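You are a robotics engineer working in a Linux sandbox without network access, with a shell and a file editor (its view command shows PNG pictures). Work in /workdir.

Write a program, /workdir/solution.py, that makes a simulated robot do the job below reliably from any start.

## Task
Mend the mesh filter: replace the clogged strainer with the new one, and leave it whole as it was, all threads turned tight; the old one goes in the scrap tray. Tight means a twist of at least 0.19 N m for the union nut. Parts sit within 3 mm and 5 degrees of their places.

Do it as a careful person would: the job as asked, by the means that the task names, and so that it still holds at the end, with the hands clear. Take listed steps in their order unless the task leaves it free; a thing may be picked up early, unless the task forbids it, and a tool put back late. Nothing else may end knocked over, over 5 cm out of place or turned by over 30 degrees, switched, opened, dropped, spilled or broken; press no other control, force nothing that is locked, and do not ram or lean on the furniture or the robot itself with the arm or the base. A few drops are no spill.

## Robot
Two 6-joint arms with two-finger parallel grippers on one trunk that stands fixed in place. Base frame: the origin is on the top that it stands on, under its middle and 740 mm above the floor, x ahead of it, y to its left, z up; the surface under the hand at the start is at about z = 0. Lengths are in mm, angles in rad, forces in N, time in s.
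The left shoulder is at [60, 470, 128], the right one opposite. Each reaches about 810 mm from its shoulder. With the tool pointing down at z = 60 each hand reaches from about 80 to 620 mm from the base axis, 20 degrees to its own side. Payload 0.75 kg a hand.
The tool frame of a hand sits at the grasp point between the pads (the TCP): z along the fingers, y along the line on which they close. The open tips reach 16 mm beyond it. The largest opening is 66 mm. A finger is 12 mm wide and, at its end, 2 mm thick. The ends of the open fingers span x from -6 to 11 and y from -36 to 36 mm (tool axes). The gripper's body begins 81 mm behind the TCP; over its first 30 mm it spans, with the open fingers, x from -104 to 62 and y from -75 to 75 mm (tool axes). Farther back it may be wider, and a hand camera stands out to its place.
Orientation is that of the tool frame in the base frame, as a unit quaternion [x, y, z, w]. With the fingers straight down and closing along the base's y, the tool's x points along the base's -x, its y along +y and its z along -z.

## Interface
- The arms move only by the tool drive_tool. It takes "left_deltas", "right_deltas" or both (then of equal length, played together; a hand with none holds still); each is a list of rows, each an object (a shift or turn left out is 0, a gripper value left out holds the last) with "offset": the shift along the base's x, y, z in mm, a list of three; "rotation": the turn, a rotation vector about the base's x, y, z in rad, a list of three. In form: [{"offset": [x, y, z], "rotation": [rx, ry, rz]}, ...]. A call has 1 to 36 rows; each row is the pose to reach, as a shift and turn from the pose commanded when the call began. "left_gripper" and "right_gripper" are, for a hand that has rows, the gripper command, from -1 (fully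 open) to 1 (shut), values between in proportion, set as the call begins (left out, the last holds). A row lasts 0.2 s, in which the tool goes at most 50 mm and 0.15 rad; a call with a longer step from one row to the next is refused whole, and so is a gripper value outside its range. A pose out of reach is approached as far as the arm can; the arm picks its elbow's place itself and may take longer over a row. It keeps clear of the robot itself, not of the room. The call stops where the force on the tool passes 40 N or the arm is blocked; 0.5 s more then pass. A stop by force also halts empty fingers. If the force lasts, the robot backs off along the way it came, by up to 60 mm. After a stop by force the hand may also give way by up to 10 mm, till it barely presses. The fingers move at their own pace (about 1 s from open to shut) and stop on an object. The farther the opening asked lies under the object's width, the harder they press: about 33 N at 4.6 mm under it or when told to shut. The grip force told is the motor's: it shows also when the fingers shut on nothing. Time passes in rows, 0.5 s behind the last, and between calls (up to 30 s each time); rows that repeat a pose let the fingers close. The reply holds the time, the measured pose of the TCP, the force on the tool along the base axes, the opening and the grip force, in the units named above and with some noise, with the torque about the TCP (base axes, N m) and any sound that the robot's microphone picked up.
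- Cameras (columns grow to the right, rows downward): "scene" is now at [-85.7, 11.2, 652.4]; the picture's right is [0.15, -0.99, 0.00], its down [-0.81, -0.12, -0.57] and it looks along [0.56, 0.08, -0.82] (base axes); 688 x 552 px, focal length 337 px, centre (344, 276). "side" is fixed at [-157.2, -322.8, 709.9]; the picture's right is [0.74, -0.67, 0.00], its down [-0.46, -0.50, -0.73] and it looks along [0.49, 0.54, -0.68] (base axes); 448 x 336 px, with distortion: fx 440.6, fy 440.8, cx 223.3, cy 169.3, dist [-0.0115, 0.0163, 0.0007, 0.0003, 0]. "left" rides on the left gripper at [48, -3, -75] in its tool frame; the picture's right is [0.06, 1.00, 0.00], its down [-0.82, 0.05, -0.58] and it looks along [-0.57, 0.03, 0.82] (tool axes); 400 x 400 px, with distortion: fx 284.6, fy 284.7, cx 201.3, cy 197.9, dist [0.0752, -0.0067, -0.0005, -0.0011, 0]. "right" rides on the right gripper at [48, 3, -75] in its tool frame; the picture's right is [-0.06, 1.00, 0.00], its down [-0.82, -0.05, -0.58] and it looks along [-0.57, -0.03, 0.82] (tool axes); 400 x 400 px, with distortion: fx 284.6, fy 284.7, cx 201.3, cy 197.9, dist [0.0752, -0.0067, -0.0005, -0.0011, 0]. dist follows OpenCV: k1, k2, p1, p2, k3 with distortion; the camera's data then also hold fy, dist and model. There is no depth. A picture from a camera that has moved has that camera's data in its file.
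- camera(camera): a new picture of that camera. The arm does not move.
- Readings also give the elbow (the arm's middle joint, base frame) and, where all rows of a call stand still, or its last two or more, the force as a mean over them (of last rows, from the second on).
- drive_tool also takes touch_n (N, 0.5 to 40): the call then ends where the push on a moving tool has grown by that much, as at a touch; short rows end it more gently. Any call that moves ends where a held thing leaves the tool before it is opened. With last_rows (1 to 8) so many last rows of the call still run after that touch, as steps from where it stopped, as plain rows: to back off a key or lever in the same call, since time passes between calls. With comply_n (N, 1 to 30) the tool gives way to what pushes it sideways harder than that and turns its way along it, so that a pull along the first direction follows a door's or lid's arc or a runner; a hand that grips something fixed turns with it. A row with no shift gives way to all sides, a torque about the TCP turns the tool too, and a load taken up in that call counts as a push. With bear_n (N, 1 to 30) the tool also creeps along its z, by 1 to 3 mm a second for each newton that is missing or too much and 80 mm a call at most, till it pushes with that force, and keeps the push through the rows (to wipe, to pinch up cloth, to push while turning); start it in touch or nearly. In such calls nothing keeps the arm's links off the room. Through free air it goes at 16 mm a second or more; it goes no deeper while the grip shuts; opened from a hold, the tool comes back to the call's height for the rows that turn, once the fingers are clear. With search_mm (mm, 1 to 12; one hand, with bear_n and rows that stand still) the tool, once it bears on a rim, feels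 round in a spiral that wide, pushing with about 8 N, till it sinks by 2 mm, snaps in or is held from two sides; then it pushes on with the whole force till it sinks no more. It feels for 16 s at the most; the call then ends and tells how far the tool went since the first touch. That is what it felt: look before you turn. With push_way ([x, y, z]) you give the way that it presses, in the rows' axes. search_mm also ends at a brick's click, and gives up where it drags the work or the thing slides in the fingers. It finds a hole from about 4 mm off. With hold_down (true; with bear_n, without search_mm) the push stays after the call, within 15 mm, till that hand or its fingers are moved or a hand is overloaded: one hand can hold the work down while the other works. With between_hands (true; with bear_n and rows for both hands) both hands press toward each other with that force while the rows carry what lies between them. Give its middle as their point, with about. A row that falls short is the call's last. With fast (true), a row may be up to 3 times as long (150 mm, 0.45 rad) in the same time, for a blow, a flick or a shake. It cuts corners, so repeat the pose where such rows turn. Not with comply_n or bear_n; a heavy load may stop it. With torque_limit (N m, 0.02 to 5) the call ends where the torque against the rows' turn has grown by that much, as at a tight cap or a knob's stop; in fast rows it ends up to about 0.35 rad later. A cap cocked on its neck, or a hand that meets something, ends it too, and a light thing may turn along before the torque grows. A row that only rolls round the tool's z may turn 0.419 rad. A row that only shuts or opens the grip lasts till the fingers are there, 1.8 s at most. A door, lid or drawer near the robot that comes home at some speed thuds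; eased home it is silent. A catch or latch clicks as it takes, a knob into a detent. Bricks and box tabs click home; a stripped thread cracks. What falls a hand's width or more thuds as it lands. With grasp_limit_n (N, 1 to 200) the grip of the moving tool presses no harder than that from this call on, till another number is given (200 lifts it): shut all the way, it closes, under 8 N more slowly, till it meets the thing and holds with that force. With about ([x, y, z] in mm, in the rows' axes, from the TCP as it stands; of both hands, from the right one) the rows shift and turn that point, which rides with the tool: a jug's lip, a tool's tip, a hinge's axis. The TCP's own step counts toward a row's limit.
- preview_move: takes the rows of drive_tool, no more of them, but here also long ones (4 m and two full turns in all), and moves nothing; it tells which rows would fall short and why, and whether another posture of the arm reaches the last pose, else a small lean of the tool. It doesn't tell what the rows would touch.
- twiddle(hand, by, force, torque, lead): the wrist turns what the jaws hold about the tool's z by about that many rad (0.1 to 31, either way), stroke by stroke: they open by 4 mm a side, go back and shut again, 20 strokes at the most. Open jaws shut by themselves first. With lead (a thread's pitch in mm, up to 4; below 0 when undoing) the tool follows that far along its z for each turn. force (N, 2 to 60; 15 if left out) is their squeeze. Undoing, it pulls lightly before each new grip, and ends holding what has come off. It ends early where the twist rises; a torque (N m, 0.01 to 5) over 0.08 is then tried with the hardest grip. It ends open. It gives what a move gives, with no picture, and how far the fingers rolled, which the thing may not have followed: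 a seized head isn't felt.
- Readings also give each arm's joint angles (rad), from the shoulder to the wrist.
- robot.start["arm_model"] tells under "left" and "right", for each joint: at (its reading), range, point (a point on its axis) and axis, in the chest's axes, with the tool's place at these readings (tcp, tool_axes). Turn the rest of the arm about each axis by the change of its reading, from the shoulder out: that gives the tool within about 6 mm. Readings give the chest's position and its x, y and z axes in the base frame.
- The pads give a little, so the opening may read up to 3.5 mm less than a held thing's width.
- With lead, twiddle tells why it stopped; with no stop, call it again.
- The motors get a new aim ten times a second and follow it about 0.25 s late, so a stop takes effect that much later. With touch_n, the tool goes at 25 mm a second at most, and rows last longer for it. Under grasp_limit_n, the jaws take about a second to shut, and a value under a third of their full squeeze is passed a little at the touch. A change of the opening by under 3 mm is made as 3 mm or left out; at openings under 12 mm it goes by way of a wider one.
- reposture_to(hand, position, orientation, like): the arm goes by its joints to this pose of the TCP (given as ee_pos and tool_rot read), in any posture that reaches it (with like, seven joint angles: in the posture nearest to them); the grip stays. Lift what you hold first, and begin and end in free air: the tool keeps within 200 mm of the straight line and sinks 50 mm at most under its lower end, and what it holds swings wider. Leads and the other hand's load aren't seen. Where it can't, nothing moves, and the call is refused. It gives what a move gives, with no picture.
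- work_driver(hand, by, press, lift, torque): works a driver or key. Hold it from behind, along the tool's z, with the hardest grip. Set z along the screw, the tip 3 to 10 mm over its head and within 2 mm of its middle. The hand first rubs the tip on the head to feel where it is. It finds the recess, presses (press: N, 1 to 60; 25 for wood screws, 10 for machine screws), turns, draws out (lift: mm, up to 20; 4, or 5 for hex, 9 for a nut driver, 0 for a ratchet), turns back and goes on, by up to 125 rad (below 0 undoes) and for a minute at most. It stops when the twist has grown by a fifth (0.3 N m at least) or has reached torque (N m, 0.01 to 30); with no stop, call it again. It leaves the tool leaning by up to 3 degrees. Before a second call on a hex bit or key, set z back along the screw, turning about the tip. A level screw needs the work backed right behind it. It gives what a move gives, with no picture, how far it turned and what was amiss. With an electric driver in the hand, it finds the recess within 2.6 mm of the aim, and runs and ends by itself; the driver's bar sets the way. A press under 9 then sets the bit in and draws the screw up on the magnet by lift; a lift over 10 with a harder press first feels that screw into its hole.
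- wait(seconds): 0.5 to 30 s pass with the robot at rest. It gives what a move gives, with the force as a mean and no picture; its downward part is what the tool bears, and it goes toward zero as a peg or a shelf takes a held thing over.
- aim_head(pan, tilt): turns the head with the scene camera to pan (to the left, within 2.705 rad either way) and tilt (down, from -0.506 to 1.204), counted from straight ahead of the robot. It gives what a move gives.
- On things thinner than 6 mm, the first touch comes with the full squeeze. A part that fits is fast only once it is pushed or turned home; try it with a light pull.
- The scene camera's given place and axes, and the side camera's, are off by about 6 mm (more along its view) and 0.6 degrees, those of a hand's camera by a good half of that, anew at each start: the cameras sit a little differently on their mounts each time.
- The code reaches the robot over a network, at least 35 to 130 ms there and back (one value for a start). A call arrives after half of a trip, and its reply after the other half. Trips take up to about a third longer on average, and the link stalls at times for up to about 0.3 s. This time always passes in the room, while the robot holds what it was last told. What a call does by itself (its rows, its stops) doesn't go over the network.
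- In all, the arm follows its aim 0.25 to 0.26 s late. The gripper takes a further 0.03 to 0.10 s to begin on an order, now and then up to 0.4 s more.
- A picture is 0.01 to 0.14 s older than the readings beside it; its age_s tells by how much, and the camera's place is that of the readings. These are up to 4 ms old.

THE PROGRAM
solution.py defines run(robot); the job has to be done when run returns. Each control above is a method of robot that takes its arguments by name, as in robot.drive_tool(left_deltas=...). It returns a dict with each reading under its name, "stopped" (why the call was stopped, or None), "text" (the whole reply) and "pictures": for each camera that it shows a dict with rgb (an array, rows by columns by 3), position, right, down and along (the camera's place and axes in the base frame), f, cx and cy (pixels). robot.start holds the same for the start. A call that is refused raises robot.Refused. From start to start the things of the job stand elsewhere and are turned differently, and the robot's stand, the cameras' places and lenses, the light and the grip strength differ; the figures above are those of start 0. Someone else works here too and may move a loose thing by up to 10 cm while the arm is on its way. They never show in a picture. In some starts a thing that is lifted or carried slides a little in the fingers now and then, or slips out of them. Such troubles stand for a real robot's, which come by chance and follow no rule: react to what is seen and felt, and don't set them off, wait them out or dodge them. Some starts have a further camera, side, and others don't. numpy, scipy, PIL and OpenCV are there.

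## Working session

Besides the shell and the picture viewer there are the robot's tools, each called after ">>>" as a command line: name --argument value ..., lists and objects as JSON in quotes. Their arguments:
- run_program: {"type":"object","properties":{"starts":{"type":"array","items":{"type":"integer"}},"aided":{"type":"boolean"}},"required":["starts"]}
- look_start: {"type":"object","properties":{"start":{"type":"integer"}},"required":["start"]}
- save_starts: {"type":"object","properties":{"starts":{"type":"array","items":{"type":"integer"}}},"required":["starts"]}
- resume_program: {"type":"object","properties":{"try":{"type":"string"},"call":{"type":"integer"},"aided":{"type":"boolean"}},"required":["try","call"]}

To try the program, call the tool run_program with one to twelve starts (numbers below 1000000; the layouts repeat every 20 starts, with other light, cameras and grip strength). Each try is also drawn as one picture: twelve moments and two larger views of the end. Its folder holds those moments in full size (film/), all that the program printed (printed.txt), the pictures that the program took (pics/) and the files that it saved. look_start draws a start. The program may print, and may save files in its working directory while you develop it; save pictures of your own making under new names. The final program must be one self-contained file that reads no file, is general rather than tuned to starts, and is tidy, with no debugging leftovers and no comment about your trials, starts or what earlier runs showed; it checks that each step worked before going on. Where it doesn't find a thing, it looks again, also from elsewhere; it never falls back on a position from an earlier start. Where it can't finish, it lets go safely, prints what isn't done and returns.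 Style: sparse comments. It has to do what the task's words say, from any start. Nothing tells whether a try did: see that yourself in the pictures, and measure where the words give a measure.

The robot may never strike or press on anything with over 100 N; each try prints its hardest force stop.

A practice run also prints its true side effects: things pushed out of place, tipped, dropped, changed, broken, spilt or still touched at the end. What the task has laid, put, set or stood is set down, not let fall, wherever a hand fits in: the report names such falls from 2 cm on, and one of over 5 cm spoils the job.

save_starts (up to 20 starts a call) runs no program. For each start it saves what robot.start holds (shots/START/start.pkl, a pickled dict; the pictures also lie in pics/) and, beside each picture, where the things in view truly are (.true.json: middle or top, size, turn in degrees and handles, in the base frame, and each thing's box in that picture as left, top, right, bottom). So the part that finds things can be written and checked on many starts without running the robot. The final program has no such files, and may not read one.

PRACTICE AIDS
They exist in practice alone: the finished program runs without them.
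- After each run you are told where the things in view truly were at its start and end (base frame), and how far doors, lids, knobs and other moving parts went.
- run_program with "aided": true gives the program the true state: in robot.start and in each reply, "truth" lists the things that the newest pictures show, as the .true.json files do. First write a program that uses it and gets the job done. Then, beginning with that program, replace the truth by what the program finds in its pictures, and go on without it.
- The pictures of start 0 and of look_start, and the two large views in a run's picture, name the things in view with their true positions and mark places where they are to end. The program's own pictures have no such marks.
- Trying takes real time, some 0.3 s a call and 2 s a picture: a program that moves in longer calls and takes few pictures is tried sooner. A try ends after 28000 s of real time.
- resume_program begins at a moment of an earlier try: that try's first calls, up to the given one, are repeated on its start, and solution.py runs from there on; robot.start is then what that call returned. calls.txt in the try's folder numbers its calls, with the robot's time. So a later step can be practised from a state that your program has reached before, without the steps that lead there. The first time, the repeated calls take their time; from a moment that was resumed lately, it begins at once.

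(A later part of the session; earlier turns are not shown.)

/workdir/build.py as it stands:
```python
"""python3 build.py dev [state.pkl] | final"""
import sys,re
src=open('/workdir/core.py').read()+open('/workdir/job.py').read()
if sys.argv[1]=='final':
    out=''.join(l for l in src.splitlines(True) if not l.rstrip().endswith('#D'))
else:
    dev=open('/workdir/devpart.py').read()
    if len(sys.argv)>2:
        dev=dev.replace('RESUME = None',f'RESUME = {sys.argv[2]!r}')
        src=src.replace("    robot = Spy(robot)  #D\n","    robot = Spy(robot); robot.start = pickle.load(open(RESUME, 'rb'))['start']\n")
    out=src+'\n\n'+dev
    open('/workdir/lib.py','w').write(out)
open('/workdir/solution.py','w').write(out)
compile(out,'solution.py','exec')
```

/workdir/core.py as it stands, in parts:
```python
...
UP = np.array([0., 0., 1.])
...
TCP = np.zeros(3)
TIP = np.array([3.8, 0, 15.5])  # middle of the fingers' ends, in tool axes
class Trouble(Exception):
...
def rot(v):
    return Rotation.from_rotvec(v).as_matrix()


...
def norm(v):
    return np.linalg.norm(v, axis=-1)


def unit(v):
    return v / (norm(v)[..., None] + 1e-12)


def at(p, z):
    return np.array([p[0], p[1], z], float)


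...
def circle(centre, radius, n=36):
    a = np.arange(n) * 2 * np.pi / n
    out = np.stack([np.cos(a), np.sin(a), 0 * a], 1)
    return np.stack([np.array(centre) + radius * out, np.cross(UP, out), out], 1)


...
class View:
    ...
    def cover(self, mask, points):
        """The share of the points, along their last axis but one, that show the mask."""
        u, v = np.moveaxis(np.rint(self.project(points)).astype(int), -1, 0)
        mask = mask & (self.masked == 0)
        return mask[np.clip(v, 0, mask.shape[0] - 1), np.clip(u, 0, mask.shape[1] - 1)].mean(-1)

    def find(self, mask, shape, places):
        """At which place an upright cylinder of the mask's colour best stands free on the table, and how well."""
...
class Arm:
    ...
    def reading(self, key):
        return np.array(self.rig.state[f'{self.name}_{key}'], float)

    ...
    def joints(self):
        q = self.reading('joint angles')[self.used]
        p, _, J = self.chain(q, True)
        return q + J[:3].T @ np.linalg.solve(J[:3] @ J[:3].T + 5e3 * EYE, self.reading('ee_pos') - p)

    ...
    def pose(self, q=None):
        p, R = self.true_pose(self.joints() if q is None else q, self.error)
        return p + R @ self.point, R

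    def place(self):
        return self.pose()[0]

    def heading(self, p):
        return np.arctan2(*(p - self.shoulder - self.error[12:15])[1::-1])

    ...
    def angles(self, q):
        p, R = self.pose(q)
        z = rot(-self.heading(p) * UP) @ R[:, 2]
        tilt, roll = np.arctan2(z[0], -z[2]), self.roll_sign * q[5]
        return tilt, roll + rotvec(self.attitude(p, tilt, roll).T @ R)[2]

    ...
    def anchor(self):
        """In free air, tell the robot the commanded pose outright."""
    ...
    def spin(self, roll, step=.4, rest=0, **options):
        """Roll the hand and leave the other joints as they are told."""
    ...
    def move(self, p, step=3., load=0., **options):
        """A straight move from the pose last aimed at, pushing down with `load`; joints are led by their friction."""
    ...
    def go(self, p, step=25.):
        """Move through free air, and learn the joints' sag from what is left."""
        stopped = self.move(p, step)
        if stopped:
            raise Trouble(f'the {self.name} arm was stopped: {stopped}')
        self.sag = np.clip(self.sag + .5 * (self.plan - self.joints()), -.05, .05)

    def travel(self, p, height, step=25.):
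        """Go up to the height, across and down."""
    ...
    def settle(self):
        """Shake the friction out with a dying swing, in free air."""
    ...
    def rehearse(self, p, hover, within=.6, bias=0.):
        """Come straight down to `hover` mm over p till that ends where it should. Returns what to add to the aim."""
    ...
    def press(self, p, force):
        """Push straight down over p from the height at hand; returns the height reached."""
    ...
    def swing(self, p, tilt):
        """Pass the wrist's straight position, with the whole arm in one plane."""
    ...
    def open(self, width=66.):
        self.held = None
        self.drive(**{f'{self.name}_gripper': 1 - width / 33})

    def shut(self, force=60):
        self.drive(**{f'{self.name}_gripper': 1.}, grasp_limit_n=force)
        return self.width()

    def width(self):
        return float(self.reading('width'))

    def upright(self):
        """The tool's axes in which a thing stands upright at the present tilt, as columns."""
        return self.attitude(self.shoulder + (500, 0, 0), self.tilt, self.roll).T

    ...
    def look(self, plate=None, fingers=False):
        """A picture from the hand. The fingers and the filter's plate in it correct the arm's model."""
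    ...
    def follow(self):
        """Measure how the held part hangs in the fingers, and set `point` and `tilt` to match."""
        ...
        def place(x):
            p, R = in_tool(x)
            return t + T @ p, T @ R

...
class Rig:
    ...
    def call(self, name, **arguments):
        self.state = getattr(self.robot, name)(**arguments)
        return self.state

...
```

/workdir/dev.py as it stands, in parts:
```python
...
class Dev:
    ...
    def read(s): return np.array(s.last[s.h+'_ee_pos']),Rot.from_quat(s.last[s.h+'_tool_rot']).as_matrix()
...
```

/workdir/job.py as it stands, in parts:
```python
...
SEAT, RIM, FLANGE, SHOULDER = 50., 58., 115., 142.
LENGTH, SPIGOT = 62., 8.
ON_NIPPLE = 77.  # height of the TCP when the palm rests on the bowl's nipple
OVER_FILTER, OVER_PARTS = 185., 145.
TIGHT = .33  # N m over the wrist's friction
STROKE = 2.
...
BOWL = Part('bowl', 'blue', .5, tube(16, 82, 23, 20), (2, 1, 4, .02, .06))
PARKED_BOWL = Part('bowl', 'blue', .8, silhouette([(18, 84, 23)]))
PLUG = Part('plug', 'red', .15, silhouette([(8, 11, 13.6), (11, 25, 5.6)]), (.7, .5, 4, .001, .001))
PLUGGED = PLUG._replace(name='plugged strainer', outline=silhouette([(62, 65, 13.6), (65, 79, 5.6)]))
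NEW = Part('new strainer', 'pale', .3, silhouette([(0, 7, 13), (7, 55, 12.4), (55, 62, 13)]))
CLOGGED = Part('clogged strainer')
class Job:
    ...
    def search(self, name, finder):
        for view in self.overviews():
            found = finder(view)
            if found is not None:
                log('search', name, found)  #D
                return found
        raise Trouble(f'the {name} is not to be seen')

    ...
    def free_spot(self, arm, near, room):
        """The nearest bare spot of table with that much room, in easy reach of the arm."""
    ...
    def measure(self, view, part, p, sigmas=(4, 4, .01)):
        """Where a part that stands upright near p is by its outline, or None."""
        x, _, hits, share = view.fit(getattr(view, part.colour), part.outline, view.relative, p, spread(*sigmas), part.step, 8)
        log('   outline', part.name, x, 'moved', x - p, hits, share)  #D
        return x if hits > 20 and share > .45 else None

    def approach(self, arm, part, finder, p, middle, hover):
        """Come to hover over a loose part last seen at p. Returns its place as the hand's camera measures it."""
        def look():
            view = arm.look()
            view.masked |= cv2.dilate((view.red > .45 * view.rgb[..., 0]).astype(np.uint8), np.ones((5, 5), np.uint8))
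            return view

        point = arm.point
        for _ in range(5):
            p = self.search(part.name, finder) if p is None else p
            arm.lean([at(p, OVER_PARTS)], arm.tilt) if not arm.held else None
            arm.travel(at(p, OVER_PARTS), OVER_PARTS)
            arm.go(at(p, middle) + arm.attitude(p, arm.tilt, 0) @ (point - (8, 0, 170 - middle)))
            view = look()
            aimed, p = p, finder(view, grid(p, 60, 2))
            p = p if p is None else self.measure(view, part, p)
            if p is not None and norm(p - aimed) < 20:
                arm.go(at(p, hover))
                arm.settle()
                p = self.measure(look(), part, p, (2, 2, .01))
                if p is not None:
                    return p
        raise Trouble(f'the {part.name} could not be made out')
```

```bash
cd /workdir; python3 - <<'E'
s=open('job.py').read()
s=s.replace("            arm.lean([at(p, OVER_PARTS)], arm.tilt) if not arm.held else None\n","")
s=s.replace('''        point = arm.point
        for _ in range(5):''','''        for _ in range(5):''').replace("(point - (8, 0, 170 - middle))","(arm.point - (8, 0, 170 - middle))")
open('job.py','w').write(s)
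E
cat >> job.py <<'E'

    # Moving

    def stand_by(self, arm):
        here = arm.place()
        arm.travel(np.array([330, np.copysign(400, arm.shoulder[1]), 240]), max(OVER_FILTER, min(here[2], 240)), 35)

    def calibrate(self, arm):
        """Learn the arm's errors from views of the filter's plate."""
        good, target = 0, at(self.filter, 20)
        try:
            for lean, roll in [(0, 0), (.35, 0), (0, 2.4), (0, -1.5), (0, 0), (.2, .8), (.3, -.7), (0, 0)]:
                arm.point, arm.roll = np.array([-20, 0, 215.]), roll
                arm.lean([target], .35)
                arm.tilt += lean
                arm.go(target, 35)
                good += arm.look(self.plate, fingers=good < 3).calibrated
                if good >= 5 and not roll:
                    break
        finally:
            arm.point, arm.roll = TIP, 0.
        if good < 4:
            raise Trouble(f'the {arm.name} hand does not see the filter well')

    def over_filter(self, arm, height):
        arm.travel(at(self.filter, height), OVER_FILTER)
        arm.settle()
        arm.look(self.plate)

    def pick(self, arm, part, foot, shoulder):
        """Lift a part by its knob, with the fingertips on the shoulder that lies so high over its foot."""
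        arm.open(26)
        p = foot + (shoulder + 5 * np.sin(arm.tilt)) * UP
        bias = arm.rehearse(p, 5, 1)
        arm.open(19)
        arm.move(p + bias, load=2)
        show(arm, f'touch {p}')  #D
        if not 11 < arm.shut() < 14.5:
            self.let_go(arm)
            raise Trouble(f'the {part.name} could not be gripped')
        show(arm, 'pinch')  #D
        p, R = arm.pose()
        arm.held, arm.point, arm.tilt = part, TIP + (foot - p) @ R * (1, 0, 1), arm.angles(arm.joints())[0]
        arm.move(foot + 15 * UP)
        if foot[2] > RIM / 2:
            arm.go(at(foot, OVER_PARTS if part is BOWL else RIM + 25), 6)

    def let_go(self, arm):
        arm.open(max(28, arm.width() + 18))
        arm.point = TIP
        arm.go(arm.place() + 30 * UP, 8)

    def set_down(self, arm, spot):
        arm.travel(spot + 20 * UP, OVER_PARTS, 15)
        if arm.held.outline:
            arm.follow()
        arm.move(spot + 2 * UP)
        for _ in range(4):
            z = arm.place()[2]
            if arm.press(spot, 4) > z - .6:
                break
        if arm.place()[2] > spot[2] + 12:
            raise Trouble(f'something lies under the {arm.held.name}')
        self.let_go(arm)

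    def feel_in(self, arm, mouth, spacing, rings):
        """Lower the held part into a mouth; where it lands on the rim, try again a little aside."""
        bias = 0
        for ring in range(1, rings + 1):
            for aside in [TCP, *circle(TCP, ring * spacing, 6 * ring)[:, 0]]:
                arm.move(mouth + aside + bias + 15 * UP, 5)
                arm.follow()
                bias = arm.rehearse(mouth + aside, 3, bias=bias)
                aim = mouth + aside + bias
                arm.move(aim - 3 * UP, 2, 2)
                show(arm, f'feel {aside}')  #D
                if arm.place()[2] < mouth[2] - 1.2 and arm.press(aim, 6) < mouth[2] - 2.5:
                    return aim
        raise Trouble(f'the {arm.held.name} does not go in')

    def push_home(self, arm, aim, home, forces):
        """Press the held part down to the height `home`, and let go of it there."""
        for force in forces:
            z = arm.press(aim, force)
            if z < home - 4:
                raise Trouble(f'there is nothing under the {arm.held.name}')
        if z > home + 1.5:
            z = arm.press(aim, forces[-1] + 6)
        arm.press(aim, 0)
        if z > home + 2.5:
            raise Trouble(f'the {arm.held.name} does not go home')
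        self.let_go(arm)

    def clear_hands(self):
        for arm in self.arms:
            with suppress(Trouble, self.rig.robot.Refused):
                if arm.held:
                    self.set_down(arm, self.free_spot(arm, at(arm.place(), 0), 40))
            with suppress(Trouble, self.rig.robot.Refused):
                self.stand_by(arm)

    # The union nut

    def over_nut(self, roll):
        arm = self.turner
        arm.point, arm.roll = TCP, 0.
        arm.open()
        arm.lean([at(self.filter, OVER_FILTER + 15)])
        arm.travel(at(self.filter, OVER_FILTER + 15), OVER_FILTER + 15)
        arm.tilt = 0.
        arm.go(at(self.filter, 160))
        arm.spin(roll)
        arm.settle()
        arm.look(self.plate)
        arm.move(at(self.filter, ON_NIPPLE + 14), 10)
        arm.move(at(self.filter, ON_NIPPLE + 5))

    def take_nut(self, roll, force):
        arm = self.turner
        if arm.width() < 64:
            arm.open()
        if abs(arm.roll - roll) > .01:
            arm.spin(roll)
        for load in (6, 8, 10):
            if arm.place()[2] > ON_NIPPLE + 1.3 or arm.adrift and load == 6:
                arm.press(self.filter, load)
        held = 54 < arm.shut(force) < 60
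        show(arm, 'nut')  #D
        return held

    def turn_nut(self, roll, step, **options):
        """Returns the angle through which the hand rolled and kept its grip, and why it stopped early."""
        arm = self.turner
        before = arm.angles(arm.joints())[1]
        stopped = arm.spin(roll, step, **options)
        show(arm, 'turned')  #D
        return abs(arm.angles(arm.joints())[1] - before) * (arm.width() > 54), stopped

    def leave_nut(self):
        arm = self.turner
        arm.open()
        arm.move(at(self.filter, 160), 10)
        arm.spin(0.)
        arm.point = TIP
        arm.lean([at(self.filter, OVER_FILTER)], .2)
        arm.go(at(self.filter, OVER_FILTER))

    def nut_lifts(self):
        arm = self.turner
        z = arm.place()[2]
        arm.plan = arm.joints()
        arm.move(at(self.filter, z + 7))
        free = arm.place()[2] > z + 4 and arm.width() > 54
        show(arm, f'lift {free}')  #D
        arm.move(at(self.filter, z))
        return free

    def twist(self):
        """Roll on by a little and read the torque at rest."""
        arm = self.turner
        arm.spin(arm.roll + .05, rest=2)
        log('   twist', arm.reading('wrist_torque')[2], arm.angles(arm.joints())[1], arm.width())  #D
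        return arm.reading('wrist_torque')[2]

    def tighten(self, friction):
        """Twist on in small steps while the nut resists; true once it holds the torque wanted."""
        twists = [self.twist() - friction]
        for _ in range(12):
            twists.append(self.twist() - friction)
            if not .12 < np.mean(twists[-2:]) < TIGHT:
                break
        return np.mean(twists[-2:]) >= TIGHT

    # The steps. Each can be begun again after a trouble.

    def survey(self):
        for arm in self.arms:
            self.stand_by(arm)
            arm.anchor()
        self.plate = self.search('filter', self.find_plate)
        self.filter = self.plate[0]
        self.taken['tray'] = self.search('tray', self.find_tray), 90
        self.taken['strainer'] = self.search(NEW.name, self.find_strainer), 45
        self.arms.sort(key=lambda arm: norm(arm.shoulder - self.taken['strainer'][0]) - norm(arm.shoulder - self.taken['tray'][0]))
        self.fitter, self.helper = self.arms
        farther = norm(self.fitter.shoulder - self.filter) - norm(self.helper.shoulder - self.filter)
        self.turner = self.helper if farther > 40 else self.fitter
        for arm in self.arms:
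            if arm is not self.turner:
                self.calibrate(arm)
                self.stand_by(arm)
        self.calibrate(self.turner)

    def unscrew(self):
        arm, turned, free = self.turner, 0, False
        self.over_nut(STROKE)
        for stroke in range(10):
            if self.take_nut(STROKE, 25 if stroke < 6 else 33):
                turned += self.turn_nut(-STROKE, .3 if stroke else .15)[0]
            free = turned > 20 and arm.width() > 54 and self.nut_lifts()
            if free:
                break
        self.leave_nut()
        if not free:
            raise Trouble('the union nut does not come free')

    def fetch_bowl(self, goal):
        arm = self.turner
        p = self.search(BOWL.name, self.find_bowl)
        arm.lean([at(q, OVER_PARTS + 110) for q in (p, goal)], .1)
        if p[2] > 0:
            self.over_filter(arm, 180)
        else:
            p = self.approach(arm, PARKED_BOWL, self.find_bowl, p, 70, 135)
        self.pick(arm, BOWL, p, SHOULDER - SEAT)

    def park_bowl(self):
        arm = self.turner
        self.taken['strainer'] = self.search(NEW.name, self.find_strainer), 45
        spot = self.free_spot(arm, self.filter + 130 * unit(at(arm.shoulder - self.filter, 0)), 55)
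        if not arm.held:
            self.fetch_bowl(spot)
        self.set_down(arm, spot)
        self.taken['bowl'] = spot, 40
        if arm is not self.fitter:
            self.stand_by(arm)

    def pull_plug(self):
        """Hold the strainer with the helping hand and draw the plug out of it, a little harder each time."""
        arm, helper = self.fitter, self.helper
        start, hold = arm.place(), helper.pose(helper.plan)[0]
        if 19 < helper.shut() < 28:
            helper.held, gap = CLOGGED, arm.place()[2] - helper.place()[2]
            for force in (0, 5, 10, 15, 20, 25):
                if force:
                    helper.move(hold, load=force)
                arm.move(start + 16 * UP, load=-force)
                show(arm, f'pull {force}'), show(helper)  #D
                if arm.place()[2] - helper.place()[2] > gap + 11:
                    arm.go(start + 35 * UP, 10)
                    arm.held, arm.point = PLUG, arm.point + (LENGTH - SPIGOT) * arm.upright()[:, 2]
                    return
            helper.move(hold)
            arm.move(start)
        helper.open()
        raise Trouble('the plug does not come out of the clogged strainer')

    def pull_strainer(self):
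        arm, helper = self.fitter, self.helper
        spot = self.free_spot(arm, np.array([200, np.copysign(50, arm.shoulder[1]), 0]), 35)
        if not arm.held:
            arm.lean([at(self.filter, OVER_PARTS + 80), at(spot, 300), at(self.taken['strainer'][0], OVER_PARTS + 80)], .2)
            self.over_filter(arm, 165)
            self.pick(arm, PLUGGED, at(self.filter, SEAT), FLANGE - SEAT)
        arm.travel(at(spot, 170), OVER_PARTS, 15)
        arm.follow()
        middle = arm.pose()[0] + LENGTH / 2 * UP
        back = -rot(helper.heading(middle) * UP)[:, 0]
        helper.point, helper.tilt = TIP - (0, 0, 16), 0.
        helper.open()
        helper.go(at(middle + 210 * back, 230), 35)
        helper.swing(at(middle + 120 * back, 230), np.pi / 2)
        try:
            helper.go(middle + 55 * back)
            helper.settle()
            helper.go(middle, 10)
            self.pull_plug()
        finally:
            helper.go(middle + 120 * back)
            helper.swing(at(middle + 210 * back, 230), 0.)
            helper.point = TIP
        self.stand_by(arm)

    def scrap_strainer(self):
        arm = self.helper
        if not arm.held:
            raise Trouble('the clogged strainer is lost')
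        self.stand_by(arm)
        tray = self.search('tray', self.find_tray)
        arm.travel(at(tray, 60), OVER_PARTS)
        view, floor = arm.look(), circle(at(tray, 4), 35)[:, 0]
        log('floor', view.cover(view.grey, floor), view.cover(~view.grey, floor))  #D
        if view.cover(view.grey, floor) < 1.2 * view.cover(~view.grey, floor):
            raise Trouble('the tray is not under the hand')
        self.set_down(arm, at(tray, 4))
        keepview(arm.look(), 'scrapped', tray)  #D
        self.stand_by(arm)
        self.taken['tray'] = tray, 90

    def fit_plug(self):
        arm = self.fitter
        if not arm.held:
            raise Trouble('the plug is lost')
        p = self.approach(arm, NEW, self.find_strainer, None, LENGTH / 2, LENGTH + 25)
        aim = self.feel_in(arm, at(p, LENGTH), 1.5, 2)
        self.push_home(arm, aim, LENGTH - SPIGOT, (12, 18, 23))
        self.taken['strainer'] = p, 45

    def seat_strainer(self):
        arm = self.fitter
        if not arm.held:
            p = self.measure(arm.look(), PLUGGED, self.taken['strainer'][0], (4, 4, .5))
            keepview(self.rig.view('scene'), 'plugged', p)  #D
            if p is None:
                p = self.approach(arm, NEW, self.find_strainer, None, LENGTH / 2, 100)
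            self.pick(arm, PLUGGED, p, FLANGE - SEAT)
        arm.travel(at(self.filter, RIM + 25), OVER_PARTS, 15)
        arm.settle()
        aim = self.feel_in(arm, at(self.filter, RIM), 1.8, 2)
        self.push_home(arm, aim, SEAT, (10, 16))
        self.taken['strainer'] = at(self.filter, SEAT), 45
        p = self.measure(arm.look(), PLUGGED, at(self.filter, SEAT), (3, 3, 3))
        tr(self.rig, 'plug', 'new')  #D
        if p is None or norm(p - at(self.filter, SEAT)) > 5:
            raise Trouble('the new strainer does not sit in its place')
        if arm is not self.turner:
            self.stand_by(arm)

    def return_bowl(self):
        arm = self.turner
        if arm.held:
            self.set_down(arm, self.taken['bowl'][0])
            self.stand_by(arm)
            self.calibrate(arm)
        self.fetch_bowl(self.filter)
        arm.travel(at(self.filter, OVER_PARTS), OVER_PARTS, 15)
        aim = self.feel_in(arm, at(self.filter, FLANGE), 2, 1)
        arm.move(at(aim, RIM + 15), 4)
        aim = self.feel_in(arm, at(self.filter, RIM), 1.5, 2)
        self.push_home(arm, aim, SEAT, (8,))
        tr(self.rig, 'bowl', 'nut', 'sleeve', cam=arm.name)  #D

    def screw(self):
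        arm, turned, tight = self.turner, 0, False
        self.over_nut(-STROKE - .2)
        arm.press(self.filter, 6)
        friction = np.clip(np.mean([self.twist() for _ in range(4)]), .04, .12)
        for _ in range(12):
            if self.take_nut(-STROKE, 15 if turned < 22 else 27):
                angle, stopped = self.turn_nut(STROKE, .3 if turned < 13 else .12, torque_limit=.32)
                turned += angle
                tight = (stopped or turned > 19) and self.take_nut(0., 27) and self.tighten(friction)
            if tight:
                break
        self.leave_nut()
        log('turned', turned)  #D
        # The sleeve rides on the nut, and so shows how far down its thread the nut is.
        p = self.measure(arm.look(self.plate), PARKED_BOWL, at(self.filter, SEAT), (1, 1, 3))
        tr(self.rig, 'bowl', 'nut', 'sleeve')  #D
        if not tight or turned < 15 and (p is None or p[2] > SEAT):
            self.unscrew()
            raise Trouble('the union nut does not run home on its thread')


def run(robot):
    robot = Spy(robot)  #D
    job = Job(robot)
    steps, tries = job.steps(), 0
    job, steps = maybe_resume(job, steps, robot)  #D
    while steps and tries < 4:
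        name, step = steps[0]
        keep(job, name)  #D
        try:
            step()
            steps, tries = steps[1:], 0
        except (Trouble, robot.Refused) as trouble:
            print(f'Trouble ({name}): {trouble}.')
            trace(job)  #D
            tries += 1
    job.clear_hands()
    if steps:
        print('Not done:', '; '.join(name for name, _ in steps))
    finish(job)  #D
E
cat > devpart.py <<'E'
import pickle, traceback, time, os
np.set_printoptions(precision=2, suppress=True, linewidth=200)
LOG, VIEWS, TRUTH = [], [], []
RESUME = None
LOGF = []
def log(*a):
    if not LOGF: LOGF.append(open('log.txt', 'w'))
    print(*[round(float(x), 2) if isinstance(x, (float, np.floating)) else x for x in a], file=LOGF[0], flush=True)
class Spy:
    def __init__(s, robot): s.r = robot; s.start = robot.start; s.Refused = robot.Refused; s.n = 0; s.truth = robot.start.get('truth'); s.t0 = time.time()
    def __getattr__(s, k):
        f = getattr(s.r, k)
        def g(**kw):
            try: o = f(**kw)
            except s.Refused as e: log('   # refused', k, e); raise
            s.n += 1
            if 'truth' in o: s.truth = o['truth']; TRUTH.append((s.n, k, o.get('time'), o['truth'], o.get('left_ee_pos'), o.get('right_ee_pos'), o.get('left_width'), o.get('right_width')))
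            t = [l for l in o['text'].split('\n') if not l.startswith(('left_', 'right_', 'time', 'chest', 'head', 'force stops so', 'stops so far')) and 'joints allow' not in l]
            if k != 'camera' and t: log('   #', s.n, k, *t)
            return o
        return g
def show(a, tag=''):
    q = a.joints()
    log(a.rig.robot.n, tag, a.name[0], a.place(), 'tilt', np.array(a.angles(q)) - (a.tilt, 0), 'F', a.reading('force'), 'Tz', a.reading('wrist_torque')[2], 'w', a.width())
def tr(rig, *names, cam=None):
    if cam and rig.robot.truth: rig.view(cam)
    for t in rig.robot.truth or []:
        if any(n in t['name'] for n in names): log('      true', t['name'], t.get('centre'), 'yaw', t.get('yaw'), 'tilt', t.get('tilt'), t.get('foot_top_z'))
def keepview(v, tag, *more):
    VIEWS.append(dict(tag=tag, rgb=v.rgb.astype(np.float16), t=v.t, R=v.R, masked=v.masked, focal=v.focal, centre=v.centre, dist=v.dist, more=more))
def followed(a, v, x, point, hits, share):
    log(a.rig.robot.n, 'follow', a.held.name, 'foot', (point - a.point) @ a.upright(), 'tilt', np.degrees(x[3:]), hits, share, 'w', a.width())
    keepview(v, 'follow ' + a.held.name, a.rig.robot.n, a.pose(), a.point, a.tilt, a.upright(), a.rig.robot.truth)
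def keep(job, tag):
    r = job.rig.robot; log('=====', tag, 'call', r.n, 'time', job.rig.state['time'], 'real %.0f' % (time.time() - r.t0))
    d = {k: (('arm', v.name) if isinstance(v, Arm) else [a.name for a in v] if k == 'arms' else v) for k, v in vars(job).items() if k != 'rig'}
    arms = {a.name: {k: v if k != 'held' or v is None else [n for n, x in globals().items() if x is v][0] for k, v in vars(a).items() if k != 'rig'} for a in job.arms}
    pickle.dump(dict(job=d, arms=arms, tables=job.rig.tables, n=r.n, tag=tag, start={k: v for k, v in r.start.items()}), open(f'state_{r.n}.pkl', 'wb'))
def maybe_resume(job, steps, robot):
    if not RESUME: return job, steps
    d = pickle.load(open(RESUME, 'rb')); robot.n = d['n']; rig = job.rig; rig.tables = d['tables']
    for n, v in d['arms'].items():
        a = getattr(rig, n); vars(a).update(v); a.held = a.held and globals()[a.held]
    for k, v in d['job'].items():
        setattr(job, k, [getattr(rig, n) for n in v] if k == 'arms' else getattr(rig, v[1]) if isinstance(v, tuple) and isinstance(v[0], str) else v)
    rig.call('wait', seconds=.5)
    return job, steps[[s[0] for s in steps].index(d['tag']):]
def trace(job): log('TROUBLE', traceback.format_exc()[-900:]); [show(a, 'end') for a in job.arms]; tr(job.rig, '', cam='scene')
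def finish(job):
    pickle.dump(VIEWS, open('views.pkl', 'wb')); pickle.dump(TRUTH, open('truth.pkl', 'wb'))
    log('===== end call', job.rig.robot.n, 'time', job.rig.state['time'], 'real %.0f' % (time.time() - job.rig.robot.t0))
E
sed -i '/LOG.append/d' core.py; python3 build.py dev; python3 -m pyflakes solution.py 2>&1 | head; for f in runs/02[34]_*; do echo $f $(sed -n '/===== fit/,/===== put/p' $f/printed.txt | grep -E "press (6|12|18|23) " | head -4 | awk '{print $7}' ); done | cut -c10-
```

```text
python3.13: No module named pyflakes
start100 -152.91 -153.26 -153.25 -153.26
start101 -180.31 -180.66 -180.57 -180.57
start102 -155.8 -156.66 -156.47 -156.33
start104 -197.92 -198.75 -198.97 -199.07
start105 -134.01 -134.86 -134.79 -134.62
start106 -144.86 -145.59 -145.18 -145.19
start107 -250.99 -251.47 -251.11 -251.54
start109 -142.05 -142.47 -142.46 -142.9
start111 -196.36 -195.83 -195.16 -196.96
start112 57.99] 55.48] 54.27] 53.71]
start117 58.05] 55.41] 53.71] 53.23]
start118 58.35] 55.51] 54.8 53.14]
start142930 -292.94 -293.59 -293.54 -294.29
start261836 -219.42 -220.39 -221.31 -221.37
start26587 -245.89 -247.24 -246.85 -246.53
start318703
start470562 -157.51 -158.34 -158.49 -158.48
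start48213 -236.74 -236.37 -236.53 -236.4
start55019 -245.47 -247. -246.16 -245.97
start604124 -196.83 -198.63 -198.82 -199.17
start730414 -260.88 -261.82 -261.38 -261.26
start877728 -365.32 -365.93 -365.77 -365.87
start9915 -224.19 -225. -226.33 -226.71
start993451 -209.24 -210.92 -211.99 -212.29
```

```bash
cd /workdir; python3 - <<'E'
import glob,re
for f in sorted(glob.glob('runs/02[34]_*')):
    t=open(f+'/printed.txt').read(); t=t[t.find('===== fit'):]
    z=[m.group(1).split()[2] for m in re.finditer(r'press (?:6|12|18|23) . \[(.*?)\]',t)][:4]
    print(f[14:],z,end=' | ')
E
```

```text
100 ['56.27', '54.49', '53.3', '53.2'] | 101 ['56.43', '54.15', '53.98', '53.98'] | 102 ['57.67', '54.37', '53.57', '53.27'] | 104 ['58.02', '54.9', '53.33', '52.83'] | 105 ['57.8', '55.42', '53.56', '53.31'] | 106 ['57.74', '54.59', '54.04', '53.95'] | 107 ['57.16', '54.83', '54.53', '54.03'] | 109 ['58.51', '56.24', '54.35', '53.67'] | 111 ['59.8', '59.58', '58.58', '56.18'] | 112 ['57.99', '55.48', '54.27', '53.71'] | 117 ['58.05', '55.41', '53.71', '53.23'] | 118 ['58.35', '55.51', '54.8', '53.14'] | 142930 ['59.18', '57.04', '55.95', '54.06'] | 261836 ['58.04', '55.72', '53.68', '53.46'] | 26587 ['57.84', '54.73', '53.95', '53.69'] | 318703 [] | 470562 ['57.1', '54.58', '53.97', '53.97'] | 48213 ['56.09', '53.88', '53.63', '53.42'] | 55019 ['57.88', '54.39', '53.31', '53.22'] | 604124 ['58.33', '54.59', '53.5', '52.71'] | 730414 ['56.93', '54.55', '54.15', '54.07'] | 877728 ['56.78', '54.2', '54.01', '53.7'] | 9915 ['58.99', '57.4', '55.35', '54.71'] | 993451 ['58.45', '55.66', '54.59', '52.96'] | 
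```

>>> run_program --starts '[318703,142930,26587,993451,200,201,202,204,206,208,211,218]' --aided true

```text
start 318703: the program ran to its end; ended at 488 s after 300 calls; force stops 0; side effects: none; picture: runs/025_start318703/film.png
truly, at the start (base frame, mm): new strainer middle [392.0, -83.0, 31.0], turned -17.0 degrees; swirl plug middle [280.0, -150.0, 117.0], turned -90.0 degrees; filter bowl middle [280.0, -150.0, 103.0], turned -90.0 degrees; light guard sleeve middle [280.0, -150.0, 99.0], turned -90.0 degrees; union nut middle [280.0, -150.0, 57.0], turned -90.0 degrees; sieve scrap top [158.0, 96.0, 4.0], turned -107.0 degrees; filter leaflet middle [559.0, -234.0, 133.0], turned -101.0 degrees
truly, at the end (base frame, mm): new strainer middle [280.0, -150.0, 81.0], turned -12.0 degrees; swirl plug middle [280.0, -151.0, 117.0], turned -91.0 degrees; filter bowl middle [280.0, -149.0, 103.0], turned -129.0 degrees; light guard sleeve middle [280.0, -150.0, 99.0], turned 134.0 degrees; union nut middle [280.0, -150.0, 57.0], turned 132.0 degrees; clogged strainer middle [151.0, 91.0, 16.0], turned 13.0 degrees; sieve scrap top [159.0, 95.0, 4.0], turned -107.0 degrees; filter leaflet middle [559.0, -234.0, 133.0], turned -101.0 degrees; scrap tray middle [159.0, 95.0, 15.0], turned -107.0 degrees

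start 142930: the program ran to its end; ended at 480 s after 293 calls; force stops 0; side effects: none; picture: runs/025_start142930/film.png
truly, at the start (base frame, mm): new strainer middle [405.0, -282.0, 31.0], turned 105.0 degrees; swirl plug middle [330.0, -50.0, 117.0], turned -90.0 degrees; filter bowl middle [330.0, -50.0, 103.0], turned -90.0 degrees; light guard sleeve middle [330.0, -50.0, 99.0], turned -90.0 degrees; union nut middle [330.0, -50.0, 57.0], turned -90.0 degrees; sieve scrap top [367.0, 175.0, 4.0], turned -93.0 degrees; scrap tray middle [367.0, 175.0, 15.0], turned -93.0 degrees; filter leaflet middle [584.0, -58.0, 133.0], turned -100.0 degrees
truly, at the end (base frame, mm): new strainer middle [330.0, -50.0, 81.0], turned 132.0 degrees; swirl plug middle [330.0, -50.0, 117.0], turned -90.0 degrees; filter bowl middle [330.0, -51.0, 103.0], turned -93.0 degrees; light guard sleeve middle [330.0, -51.0, 99.0], turned -165.0 degrees; union nut middle [330.0, -50.0, 57.0], turned -161.0 degrees; clogged strainer middle [368.0, 172.0, 17.0], turned 48.0 degrees; sieve scrap top [368.0, 176.0, 4.0], turned -92.0 degrees; scrap tray middle [368.0, 176.0, 15.0], turned -92.0 degrees

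start 26587: the program ran to its end; ended at 479 s after 294 calls; force stops 0; side effects: none; picture: runs/025_start26587/film.png
truly, at the start (base frame, mm): new strainer middle [245.0, -249.0, 31.0], turned -36.0 degrees; swirl plug middle [230.0, 0.0, 117.0], turned -90.0 degrees; filter bowl middle [230.0, 0.0, 103.0], turned -90.0 degrees; light guard sleeve middle [230.0, 0.0, 99.0], turned -90.0 degrees; union nut middle [230.0, 0.0, 57.0], turned -90.0 degrees; sieve scrap top [120.0, 250.0, 4.0], turned -61.0 degrees; filter leaflet middle [442.0, -103.0, 133.0], turned -77.0 degrees; scrap tray middle [120.0, 250.0, 15.0], turned -61.0 degrees
truly, at the end (base frame, mm): new strainer middle [230.0, 0.0, 81.0], turned -16.0 degrees; swirl plug middle [230.0, -1.0, 117.0], turned -91.0 degrees; filter bowl middle [230.0, 0.0, 103.0], turned 30.0 degrees; light guard sleeve middle [231.0, 1.0, 99.0], turned -173.0 degrees; union nut middle [230.0, 0.0, 57.0], turned -174.0 degrees; clogged strainer middle [134.0, 261.0, 17.0], turned -163.0 degrees; sieve scrap top [112.0, 248.0, 4.0], turned -60.0 degrees; scrap tray middle [112.0, 248.0, 15.0], turned -60.0 degrees; filter leaflet middle [442.0, -103.0, 133.0], turned -77.0 degrees

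start 993451: the program ran to its end; ended at 476 s after 298 calls; force stops 0; side effects: none; picture: runs/025_start993451/film.png
truly, at the start (base frame, mm): new strainer middle [418.0, -203.0, 31.0], turned -58.0 degrees; swirl plug middle [330.0, 50.0, 117.0], turned -90.0 degrees; filter bowl middle [330.0, 50.0, 103.0], turned -90.0 degrees; light guard sleeve middle [330.0, 50.0, 99.0], turned -90.0 degrees; union nut middle [330.0, 50.0, 57.0], turned -90.0 degrees; sieve scrap top [208.0, 317.0, 4.0], turned -123.0 degrees; scrap tray middle [208.0, 317.0, 15.0], turned -123.0 degrees; filter leaflet middle [561.0, 61.0, 133.0], turned -88.0 degrees
truly, at the end (base frame, mm): new strainer middle [330.0, 50.0, 81.0], turned -31.0 degrees; swirl plug middle [330.0, 50.0, 117.0], turned -86.0 degrees; filter bowl middle [331.0, 50.0, 103.0], turned -72.0 degrees; light guard sleeve middle [330.0, 49.0, 99.0], turned -178.0 degrees; union nut middle [330.0, 50.0, 57.0], turned 171.0 degrees; clogged strainer middle [223.0, 334.0, 17.0], turned -133.0 degrees; sieve scrap top [203.0, 312.0, 4.0], turned -123.0 degrees; scrap tray middle [203.0, 312.0, 15.0], turned -123.0 degrees; filter leaflet middle [561.0, 61.0, 133.0], turned -88.0 degrees

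start 200: the program ran to its end; ended at 475 s after 291 calls; force stops 0; side effects: none; picture: runs/025_start200/film.png
truly, at the start (base frame, mm): new strainer middle [319.0, -149.0, 31.0], turned -41.0 degrees; swirl plug middle [330.0, 0.0, 117.0], turned -90.0 degrees; filter bowl middle [330.0, 0.0, 103.0], turned -90.0 degrees; light guard sleeve middle [330.0, 0.0, 99.0], turned -90.0 degrees; union nut middle [330.0, 0.0, 57.0], turned -90.0 degrees; sieve scrap top [289.0, 256.0, 4.0], turned -100.0 degrees; scrap tray middle [289.0, 256.0, 15.0], turned -100.0 degrees; filter leaflet middle [535.0, 89.0, 133.0], turned -89.0 degrees
truly, at the end (base frame, mm): new strainer middle [330.0, 0.0, 81.0], turned -31.0 degrees; swirl plug middle [330.0, -1.0, 117.0], turned -88.0 degrees; filter bowl middle [330.0, 0.0, 103.0], turned -6.0 degrees; light guard sleeve middle [331.0, 1.0, 99.0], turned -164.0 degrees; union nut middle [330.0, 0.0, 57.0], turned -166.0 degrees; clogged strainer middle [296.0, 262.0, 17.0], turned 49.0 degrees; sieve scrap top [290.0, 257.0, 4.0], turned -100.0 degrees; scrap tray middle [290.0, 257.0, 15.0], turned -100.0 degrees; filter leaflet middle [535.0, 89.0, 133.0], turned -89.0 degrees

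start 201: the program ran to its end; ended at 490 s after 297 calls; force stops 0; side effects: none; picture: runs/025_start201/film.png
truly, at the start (base frame, mm): new strainer middle [191.0, -180.0, 31.0], turned 148.0 degrees; swirl plug middle [280.0, -100.0, 117.0], turned -90.0 degrees; filter bowl middle [280.0, -100.0, 103.0], turned -90.0 degrees; light guard sleeve middle [280.0, -100.0, 99.0], turned -90.0 degrees; union nut middle [280.0, -100.0, 57.0], turned -90.0 degrees; clogged strainer middle [280.0, -100.0, 81.0], turned -90.0 degrees; sieve scrap top [256.0, 201.0, 4.0], turned -101.0 degrees; filter leaflet middle [446.0, -183.0, 133.0], turned -91.0 degrees; scrap tray middle [256.0, 201.0, 15.0], turned -101.0 degrees
truly, at the end (base frame, mm): new strainer middle [280.0, -100.0, 81.0], turned 142.0 degrees; swirl plug middle [279.0, -100.0, 117.0], turned -88.0 degrees; filter bowl middle [280.0, -99.0, 103.0], turned -47.0 degrees; light guard sleeve middle [280.0, -100.0, 99.0], turned 149.0 degrees; union nut middle [280.0, -100.0, 57.0], turned 146.0 degrees; clogged strainer middle [254.0, 194.0, 16.0], turned 36.0 degrees; sieve scrap top [259.0, 202.0, 4.0], turned -101.0 degrees; filter leaflet middle [446.0, -183.0, 133.0], turned -91.0 degrees; scrap tray middle [259.0, 202.0, 15.0], turned -101.0 degrees

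start 202: the program ran to its end; ended at 463 s after 292 calls; force stops 0; side effects: none; picture: runs/025_start202/film.png
truly, at the start (base frame, mm): new strainer middle [261.0, -160.0, 31.0], turned 100.0 degrees; swirl plug middle [330.0, 0.0, 117.0], turned -90.0 degrees; filter bowl middle [330.0, 0.0, 103.0], turned -90.0 degrees; light guard sleeve middle [330.0, 0.0, 99.0], turned -90.0 degrees; union nut middle [330.0, 0.0, 57.0], turned -90.0 degrees; sieve scrap top [361.0, 263.0, 4.0], turned -64.0 degrees; scrap tray middle [361.0, 263.0, 15.0], turned -64.0 degrees; filter leaflet middle [605.0, -9.0, 133.0], turned -96.0 degrees
truly, at the end (base frame, mm): new strainer middle [330.0, 0.0, 81.0], turned 104.0 degrees; swirl plug middle [330.0, 0.0, 117.0], turned -89.0 degrees; filter bowl middle [330.0, 1.0, 103.0], turned 66.0 degrees; light guard sleeve middle [330.0, 1.0, 99.0], turned -160.0 degrees; union nut middle [330.0, 0.0, 57.0], turned -162.0 degrees; clogged strainer middle [365.0, 260.0, 17.0], turned 57.0 degrees; sieve scrap top [361.0, 263.0, 4.0], turned -64.0 degrees; scrap tray middle [361.0, 263.0, 15.0], turned -64.0 degrees

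start 204: the program ran to its end; ended at 356 s after 202 calls; force stops 0; side effects: none; picture: runs/025_start204/film.png
truly, at the start (base frame, mm): new strainer middle [411.0, -202.0, 31.0], turned 175.0 degrees; swirl plug middle [330.0, 0.0, 117.0], turned -90.0 degrees; filter bowl middle [330.0, 0.0, 103.0], turned -90.0 degrees; light guard sleeve middle [330.0, 0.0, 99.0], turned -90.0 degrees; union nut middle [330.0, 0.0, 57.0], turned -90.0 degrees; sieve scrap top [266.0, 201.0, 4.0], turned -110.0 degrees; scrap tray middle [266.0, 201.0, 15.0], turned -110.0 degrees; filter leaflet middle [557.0, 110.0, 133.0], turned -76.0 degrees
truly, at the end (base frame, mm): new strainer middle [411.0, -202.0, 31.0], turned 175.0 degrees; swirl plug middle [330.0, -409.0, 13.0], turned -138.0 degrees; filter bowl middle [251.0, -130.0, 53.0], turned -61.0 degrees; light guard sleeve middle [251.0, -130.0, 51.0], turned 27.0 degrees; union nut middle [251.0, -129.0, 9.0], turned 28.0 degrees; clogged strainer middle [320.0, 329.0, 13.0], turned 62.0 degrees; sieve scrap top [266.0, 201.0, 4.0], turned -110.0 degrees; scrap tray middle [266.0, 201.0, 15.0], turned -110.0 degrees; filter leaflet middle [557.0, 110.0, 133.0], turned -76.0 degrees
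Trouble (lay the clogged strainer in the tray): the tray is not under the hand.
Trouble (lay the clogged strainer in the tray): the tray is not under the hand.
Trouble (lay the clogged strainer in the tray): the tray is not under the hand.
Trouble (lay the clogged strainer in the tray): the tray is not under the hand.
Not done: lay the clogged strainer in the tray; plug the new strainer; seat the new strainer; put the bowl back; tighten the union nut

start 206: the program ran to its end; ended at 470 s after 296 calls; force stops 0; side effects: none; picture: runs/025_start206/film.png
truly, at the start (base frame, mm): new strainer middle [177.0, -134.0, 31.0], turned -177.0 degrees; swirl plug middle [330.0, -50.0, 117.0], turned -90.0 degrees; filter bowl middle [330.0, -50.0, 103.0], turned -90.0 degrees; light guard sleeve middle [330.0, -50.0, 99.0], turned -90.0 degrees; union nut middle [330.0, -50.0, 57.0], turned -90.0 degrees; sieve scrap top [252.0, 170.0, 4.0], turned -95.0 degrees; scrap tray middle [252.0, 170.0, 15.0], turned -95.0 degrees; filter leaflet middle [540.0, 84.0, 133.0], turned -87.0 degrees
truly, at the end (base frame, mm): new strainer middle [330.0, -50.0, 81.0], turned 169.0 degrees; swirl plug middle [330.0, -50.0, 117.0], turned -91.0 degrees; filter bowl middle [330.0, -50.0, 103.0], turned 53.0 degrees; light guard sleeve middle [330.0, -50.0, 99.0], turned -179.0 degrees; union nut middle [330.0, -50.0, 57.0], turned 179.0 degrees; clogged strainer middle [264.0, 171.0, 17.0], turned 34.0 degrees; sieve scrap top [255.0, 171.0, 4.0], turned -95.0 degrees; scrap tray middle [255.0, 171.0, 15.0], turned -95.0 degrees; filter leaflet middle [540.0, 84.0, 133.0], turned -87.0 degrees

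start 208: the program ran to its end; ended at 469 s after 301 calls; force stops 0; side effects: none; picture: runs/025_start208/film.png
truly, at the start (base frame, mm): new strainer middle [261.0, -362.0, 31.0], turned 15.0 degrees; swirl plug middle [280.0, -150.0, 117.0], turned -90.0 degrees; filter bowl middle [280.0, -150.0, 103.0], turned -90.0 degrees; light guard sleeve middle [280.0, -150.0, 99.0], turned -90.0 degrees; union nut middle [280.0, -150.0, 57.0], turned -90.0 degrees; sieve scrap top [202.0, 108.0, 4.0], turned -87.0 degrees; filter leaflet middle [523.0, -76.0, 133.0], turned -109.0 degrees
truly, at the end (base frame, mm): new strainer middle [280.0, -150.0, 81.0], turned 43.0 degrees; swirl plug middle [280.0, -151.0, 117.0], turned -89.0 degrees; filter bowl middle [279.0, -150.0, 103.0], turned -66.0 degrees; light guard sleeve middle [280.0, -150.0, 99.0], turned -180.0 degrees; union nut middle [280.0, -150.0, 57.0], turned 179.0 degrees; clogged strainer middle [216.0, 112.0, 17.0], turned -156.0 degrees; sieve scrap top [202.0, 108.0, 4.0], turned -87.0 degrees; scrap tray middle [202.0, 108.0, 15.0], turned -87.0 degrees; filter leaflet middle [523.0, -76.0, 133.0], turned -109.0 degrees

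start 211: the program ran to its end; ended at 535 s after 327 calls; force stops 0; side effects: none; picture: runs/025_start211/film.png
truly, at the start (base frame, mm): new strainer middle [418.0, -204.0, 31.0], turned -58.0 degrees; swirl plug middle [330.0, 50.0, 117.0], turned -90.0 degrees; filter bowl middle [330.0, 50.0, 103.0], turned -90.0 degrees; light guard sleeve middle [330.0, 50.0, 99.0], turned -90.0 degrees; union nut middle [330.0, 50.0, 57.0], turned -90.0 degrees; sieve scrap top [208.0, 317.0, 4.0], turned -123.0 degrees; scrap tray middle [208.0, 317.0, 15.0], turned -123.0 degrees; filter leaflet middle [562.0, 61.0, 133.0], turned -88.0 degrees
truly, at the end (base frame, mm): new strainer middle [330.0, 50.0, 81.0], turned -30.0 degrees; swirl plug middle [330.0, 50.0, 117.0], turned -84.0 degrees; filter bowl middle [331.0, 50.0, 103.0], turned -19.0 degrees; light guard sleeve middle [330.0, 50.0, 99.0], turned 145.0 degrees; union nut middle [330.0, 50.0, 57.0], turned 142.0 degrees; clogged strainer middle [222.0, 334.0, 16.0], turned -132.0 degrees; sieve scrap top [207.0, 316.0, 4.0], turned -123.0 degrees; scrap tray middle [207.0, 316.0, 15.0], turned -123.0 degrees; filter leaflet middle [562.0, 61.0, 133.0], turned -88.0 degrees

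start 218: the program ran to its end; ended at 501 s after 302 calls; force stops 0; side effects: none; picture: runs/025_start218/film.png
truly, at the start (base frame, mm): new strainer middle [314.0, -85.0, 31.0], turned -152.0 degrees; swirl plug middle [330.0, 50.0, 117.0], turned -90.0 degrees; filter bowl middle [330.0, 50.0, 103.0], turned -90.0 degrees; light guard sleeve middle [330.0, 50.0, 99.0], turned -90.0 degrees; union nut middle [330.0, 50.0, 57.0], turned -90.0 degrees; sieve scrap top [403.0, 301.0, 4.0], turned -91.0 degrees; scrap tray middle [403.0, 301.0, 15.0], turned -91.0 degrees; filter leaflet middle [562.0, -46.0, 133.0], turned -100.0 degrees
truly, at the end (base frame, mm): new strainer middle [330.0, 50.0, 81.0], turned -143.0 degrees; swirl plug middle [330.0, 50.0, 117.0], turned -86.0 degrees; filter bowl middle [330.0, 50.0, 103.0], turned -14.0 degrees; light guard sleeve middle [330.0, 50.0, 99.0], turned -177.0 degrees; union nut middle [330.0, 50.0, 57.0], turned -177.0 degrees; clogged strainer middle [418.0, 308.0, 17.0], turned -114.0 degrees; sieve scrap top [402.0, 300.0, 4.0], turned -91.0 degrees; scrap tray middle [402.0, 300.0, 15.0], turned -91.0 degrees
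```

```bash
cd /workdir; grep -H "^floor" runs/025_*/log.txt | cut -c15- | tr '\n' ';'; echo; for f in runs/025_*; do echo "${f:14}" $(grep "follow" $f/log.txt | sed -E 's/^([0-9]+) follow (.).* foot \[(.*)\] tilt \[(.*)\] ([0-9]+) ([0-9.]+) w (.*)/\2 \3 \7/' | awk '{printf "|%s %.1f %.1f %.1f w%.0f", $1,$2,$3,$4,$5}'); done; sed -n '/===== lay/,/===== plug/p' runs/025_start26587/log.txt | cut -c1-150
```

```text
142930/log.txt:floor 0.69 0.14;200/log.txt:floor 0.69 0.17;201/log.txt:floor 0.67 0.17;202/log.txt:floor 0.72 0.17;204/log.txt:floor 0.0 0.86;204/log.txt:floor 0.0 0.83;204/log.txt:floor 0.0 0.86;204/log.txt:floor 0.0 0.89;206/log.txt:floor 0.75 0.17;208/log.txt:floor 0.72 0.14;211/log.txt:floor 0.69 0.14;218/log.txt:floor 0.75 0.11;26587/log.txt:floor 0.69 0.14;318703/log.txt:floor 0.64 0.25;993451/log.txt:floor 0.69 0.14;
142930 |b 2.2 0.3 -0.8 w13|p -0.0 0.2 -0.2 w13|p 0.2 -0.1 -3.0 w13|p 0.7 0.0 -1.2 w13|b 0.6 1.1 -0.3 w13|b 0.7 -0.3 -0.6 w13
200 |b 1.5 0.3 -1.0 w13|p 0.1 0.2 -0.1 w13|p 0.1 -0.0 -0.2 w13|p 1.3 0.1 -0.5 w13|b 3.0 1.2 -0.2 w13|b -2.2 -1.2 0.1 w13
201 |b 1.6 0.5 -0.1 w13|p 0.2 0.1 -0.1 w13|p 0.1 0.1 -6.3 w13|p 1.3 0.0 -1.1 w13|b 0.7 1.3 0.1 w13|b 0.1 -0.1 0.2 w13
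202 |b 2.1 0.7 -1.1 w13|p 0.0 -0.0 -0.4 w13|p 0.1 0.0 -0.2 w13|p 1.0 0.0 -0.6 w13|b 2.4 -0.5 -0.4 w13|b 0.0 -0.0 0.3 w13
204 |b 1.1 -0.3 -0.9 w13|p -0.2 -0.1 -0.3 w13|p 0.2 -0.1 -0.3 w13
206 |b 1.8 -0.0 -0.1 w12|p -0.2 0.1 0.3 w12|p -0.0 0.0 0.0 w12|p 1.0 0.2 -0.4 w12|b 2.3 0.1 -0.4 w12|b 0.4 -0.1 -0.1 w12
208 |b 1.8 -0.2 -0.0 w12|p 0.9 0.1 0.3 w12|p 0.3 -0.0 -2.0 w12|p 1.7 0.0 -0.9 w12|b 0.9 -0.1 0.1 w12|b 0.5 0.0 -0.2 w12
211 |b 1.4 0.1 -0.5 w12|p 0.1 -0.1 -1.2 w12|p 0.2 0.0 -0.2 w12|p 0.5 -0.1 -1.2 w12|b 1.8 -1.1 -0.8 w12|b 0.6 0.4 -0.4 w12|b -3.3 3.4 -0.8 w13|b 2.9 -4.4 1.6 w13
218 |b 2.0 -0.8 -1.0 w12|p -0.1 -0.1 -1.5 w12|p -0.4 0.1 0.2 w12|p 0.8 -0.1 -1.2 w13|b 2.3 -0.8 -1.2 w12|b 0.6 0.3 -0.2 w12
26587 |b 1.3 1.2 0.1 w13|p -0.6 -0.1 0.6 w13|p 0.2 -0.0 -0.3 w13|p 1.1 -0.1 -0.1 w13|b 1.4 1.4 0.7 w13|b 0.2 0.1 -0.0 w13
318703 |b 1.7 0.7 -0.5 w13|p 0.1 0.3 -0.4 w13|p 0.2 -0.1 -0.3 w13|p 0.8 0.1 -1.0 w13|b 1.2 0.7 -0.7 w13|b 0.5 0.2 -0.1 w13
993451 |b 1.9 -0.9 -0.9 w13|p 1.3 0.1 -1.0 w13|p 0.4 -0.1 -0.5 w13|p 2.2 -0.0 -1.1 w13|b 2.5 -1.6 0.0 w13|b -0.0 0.1 0.2 w13
===== lay the clogged strainer in the tray call 130 time 234.2 real 341
   tray [133.09 260.21   0.  ] 1.0
search tray [133.09 260.21   0.  ]
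floor 0.69 0.14
138 press 4 l [132.72 260.64   4.25] tilt [-0.  0.] F [-0.2  2.  10.4] Tz -0.08 w 22.6
139 press 4 l [132.72 260.64   4.25] tilt [-0.  0.] F [-0.5  3.8 24.1] Tz -0.08 w 22.6
===== plug the new strainer call 144 time 255.5 real 369
```

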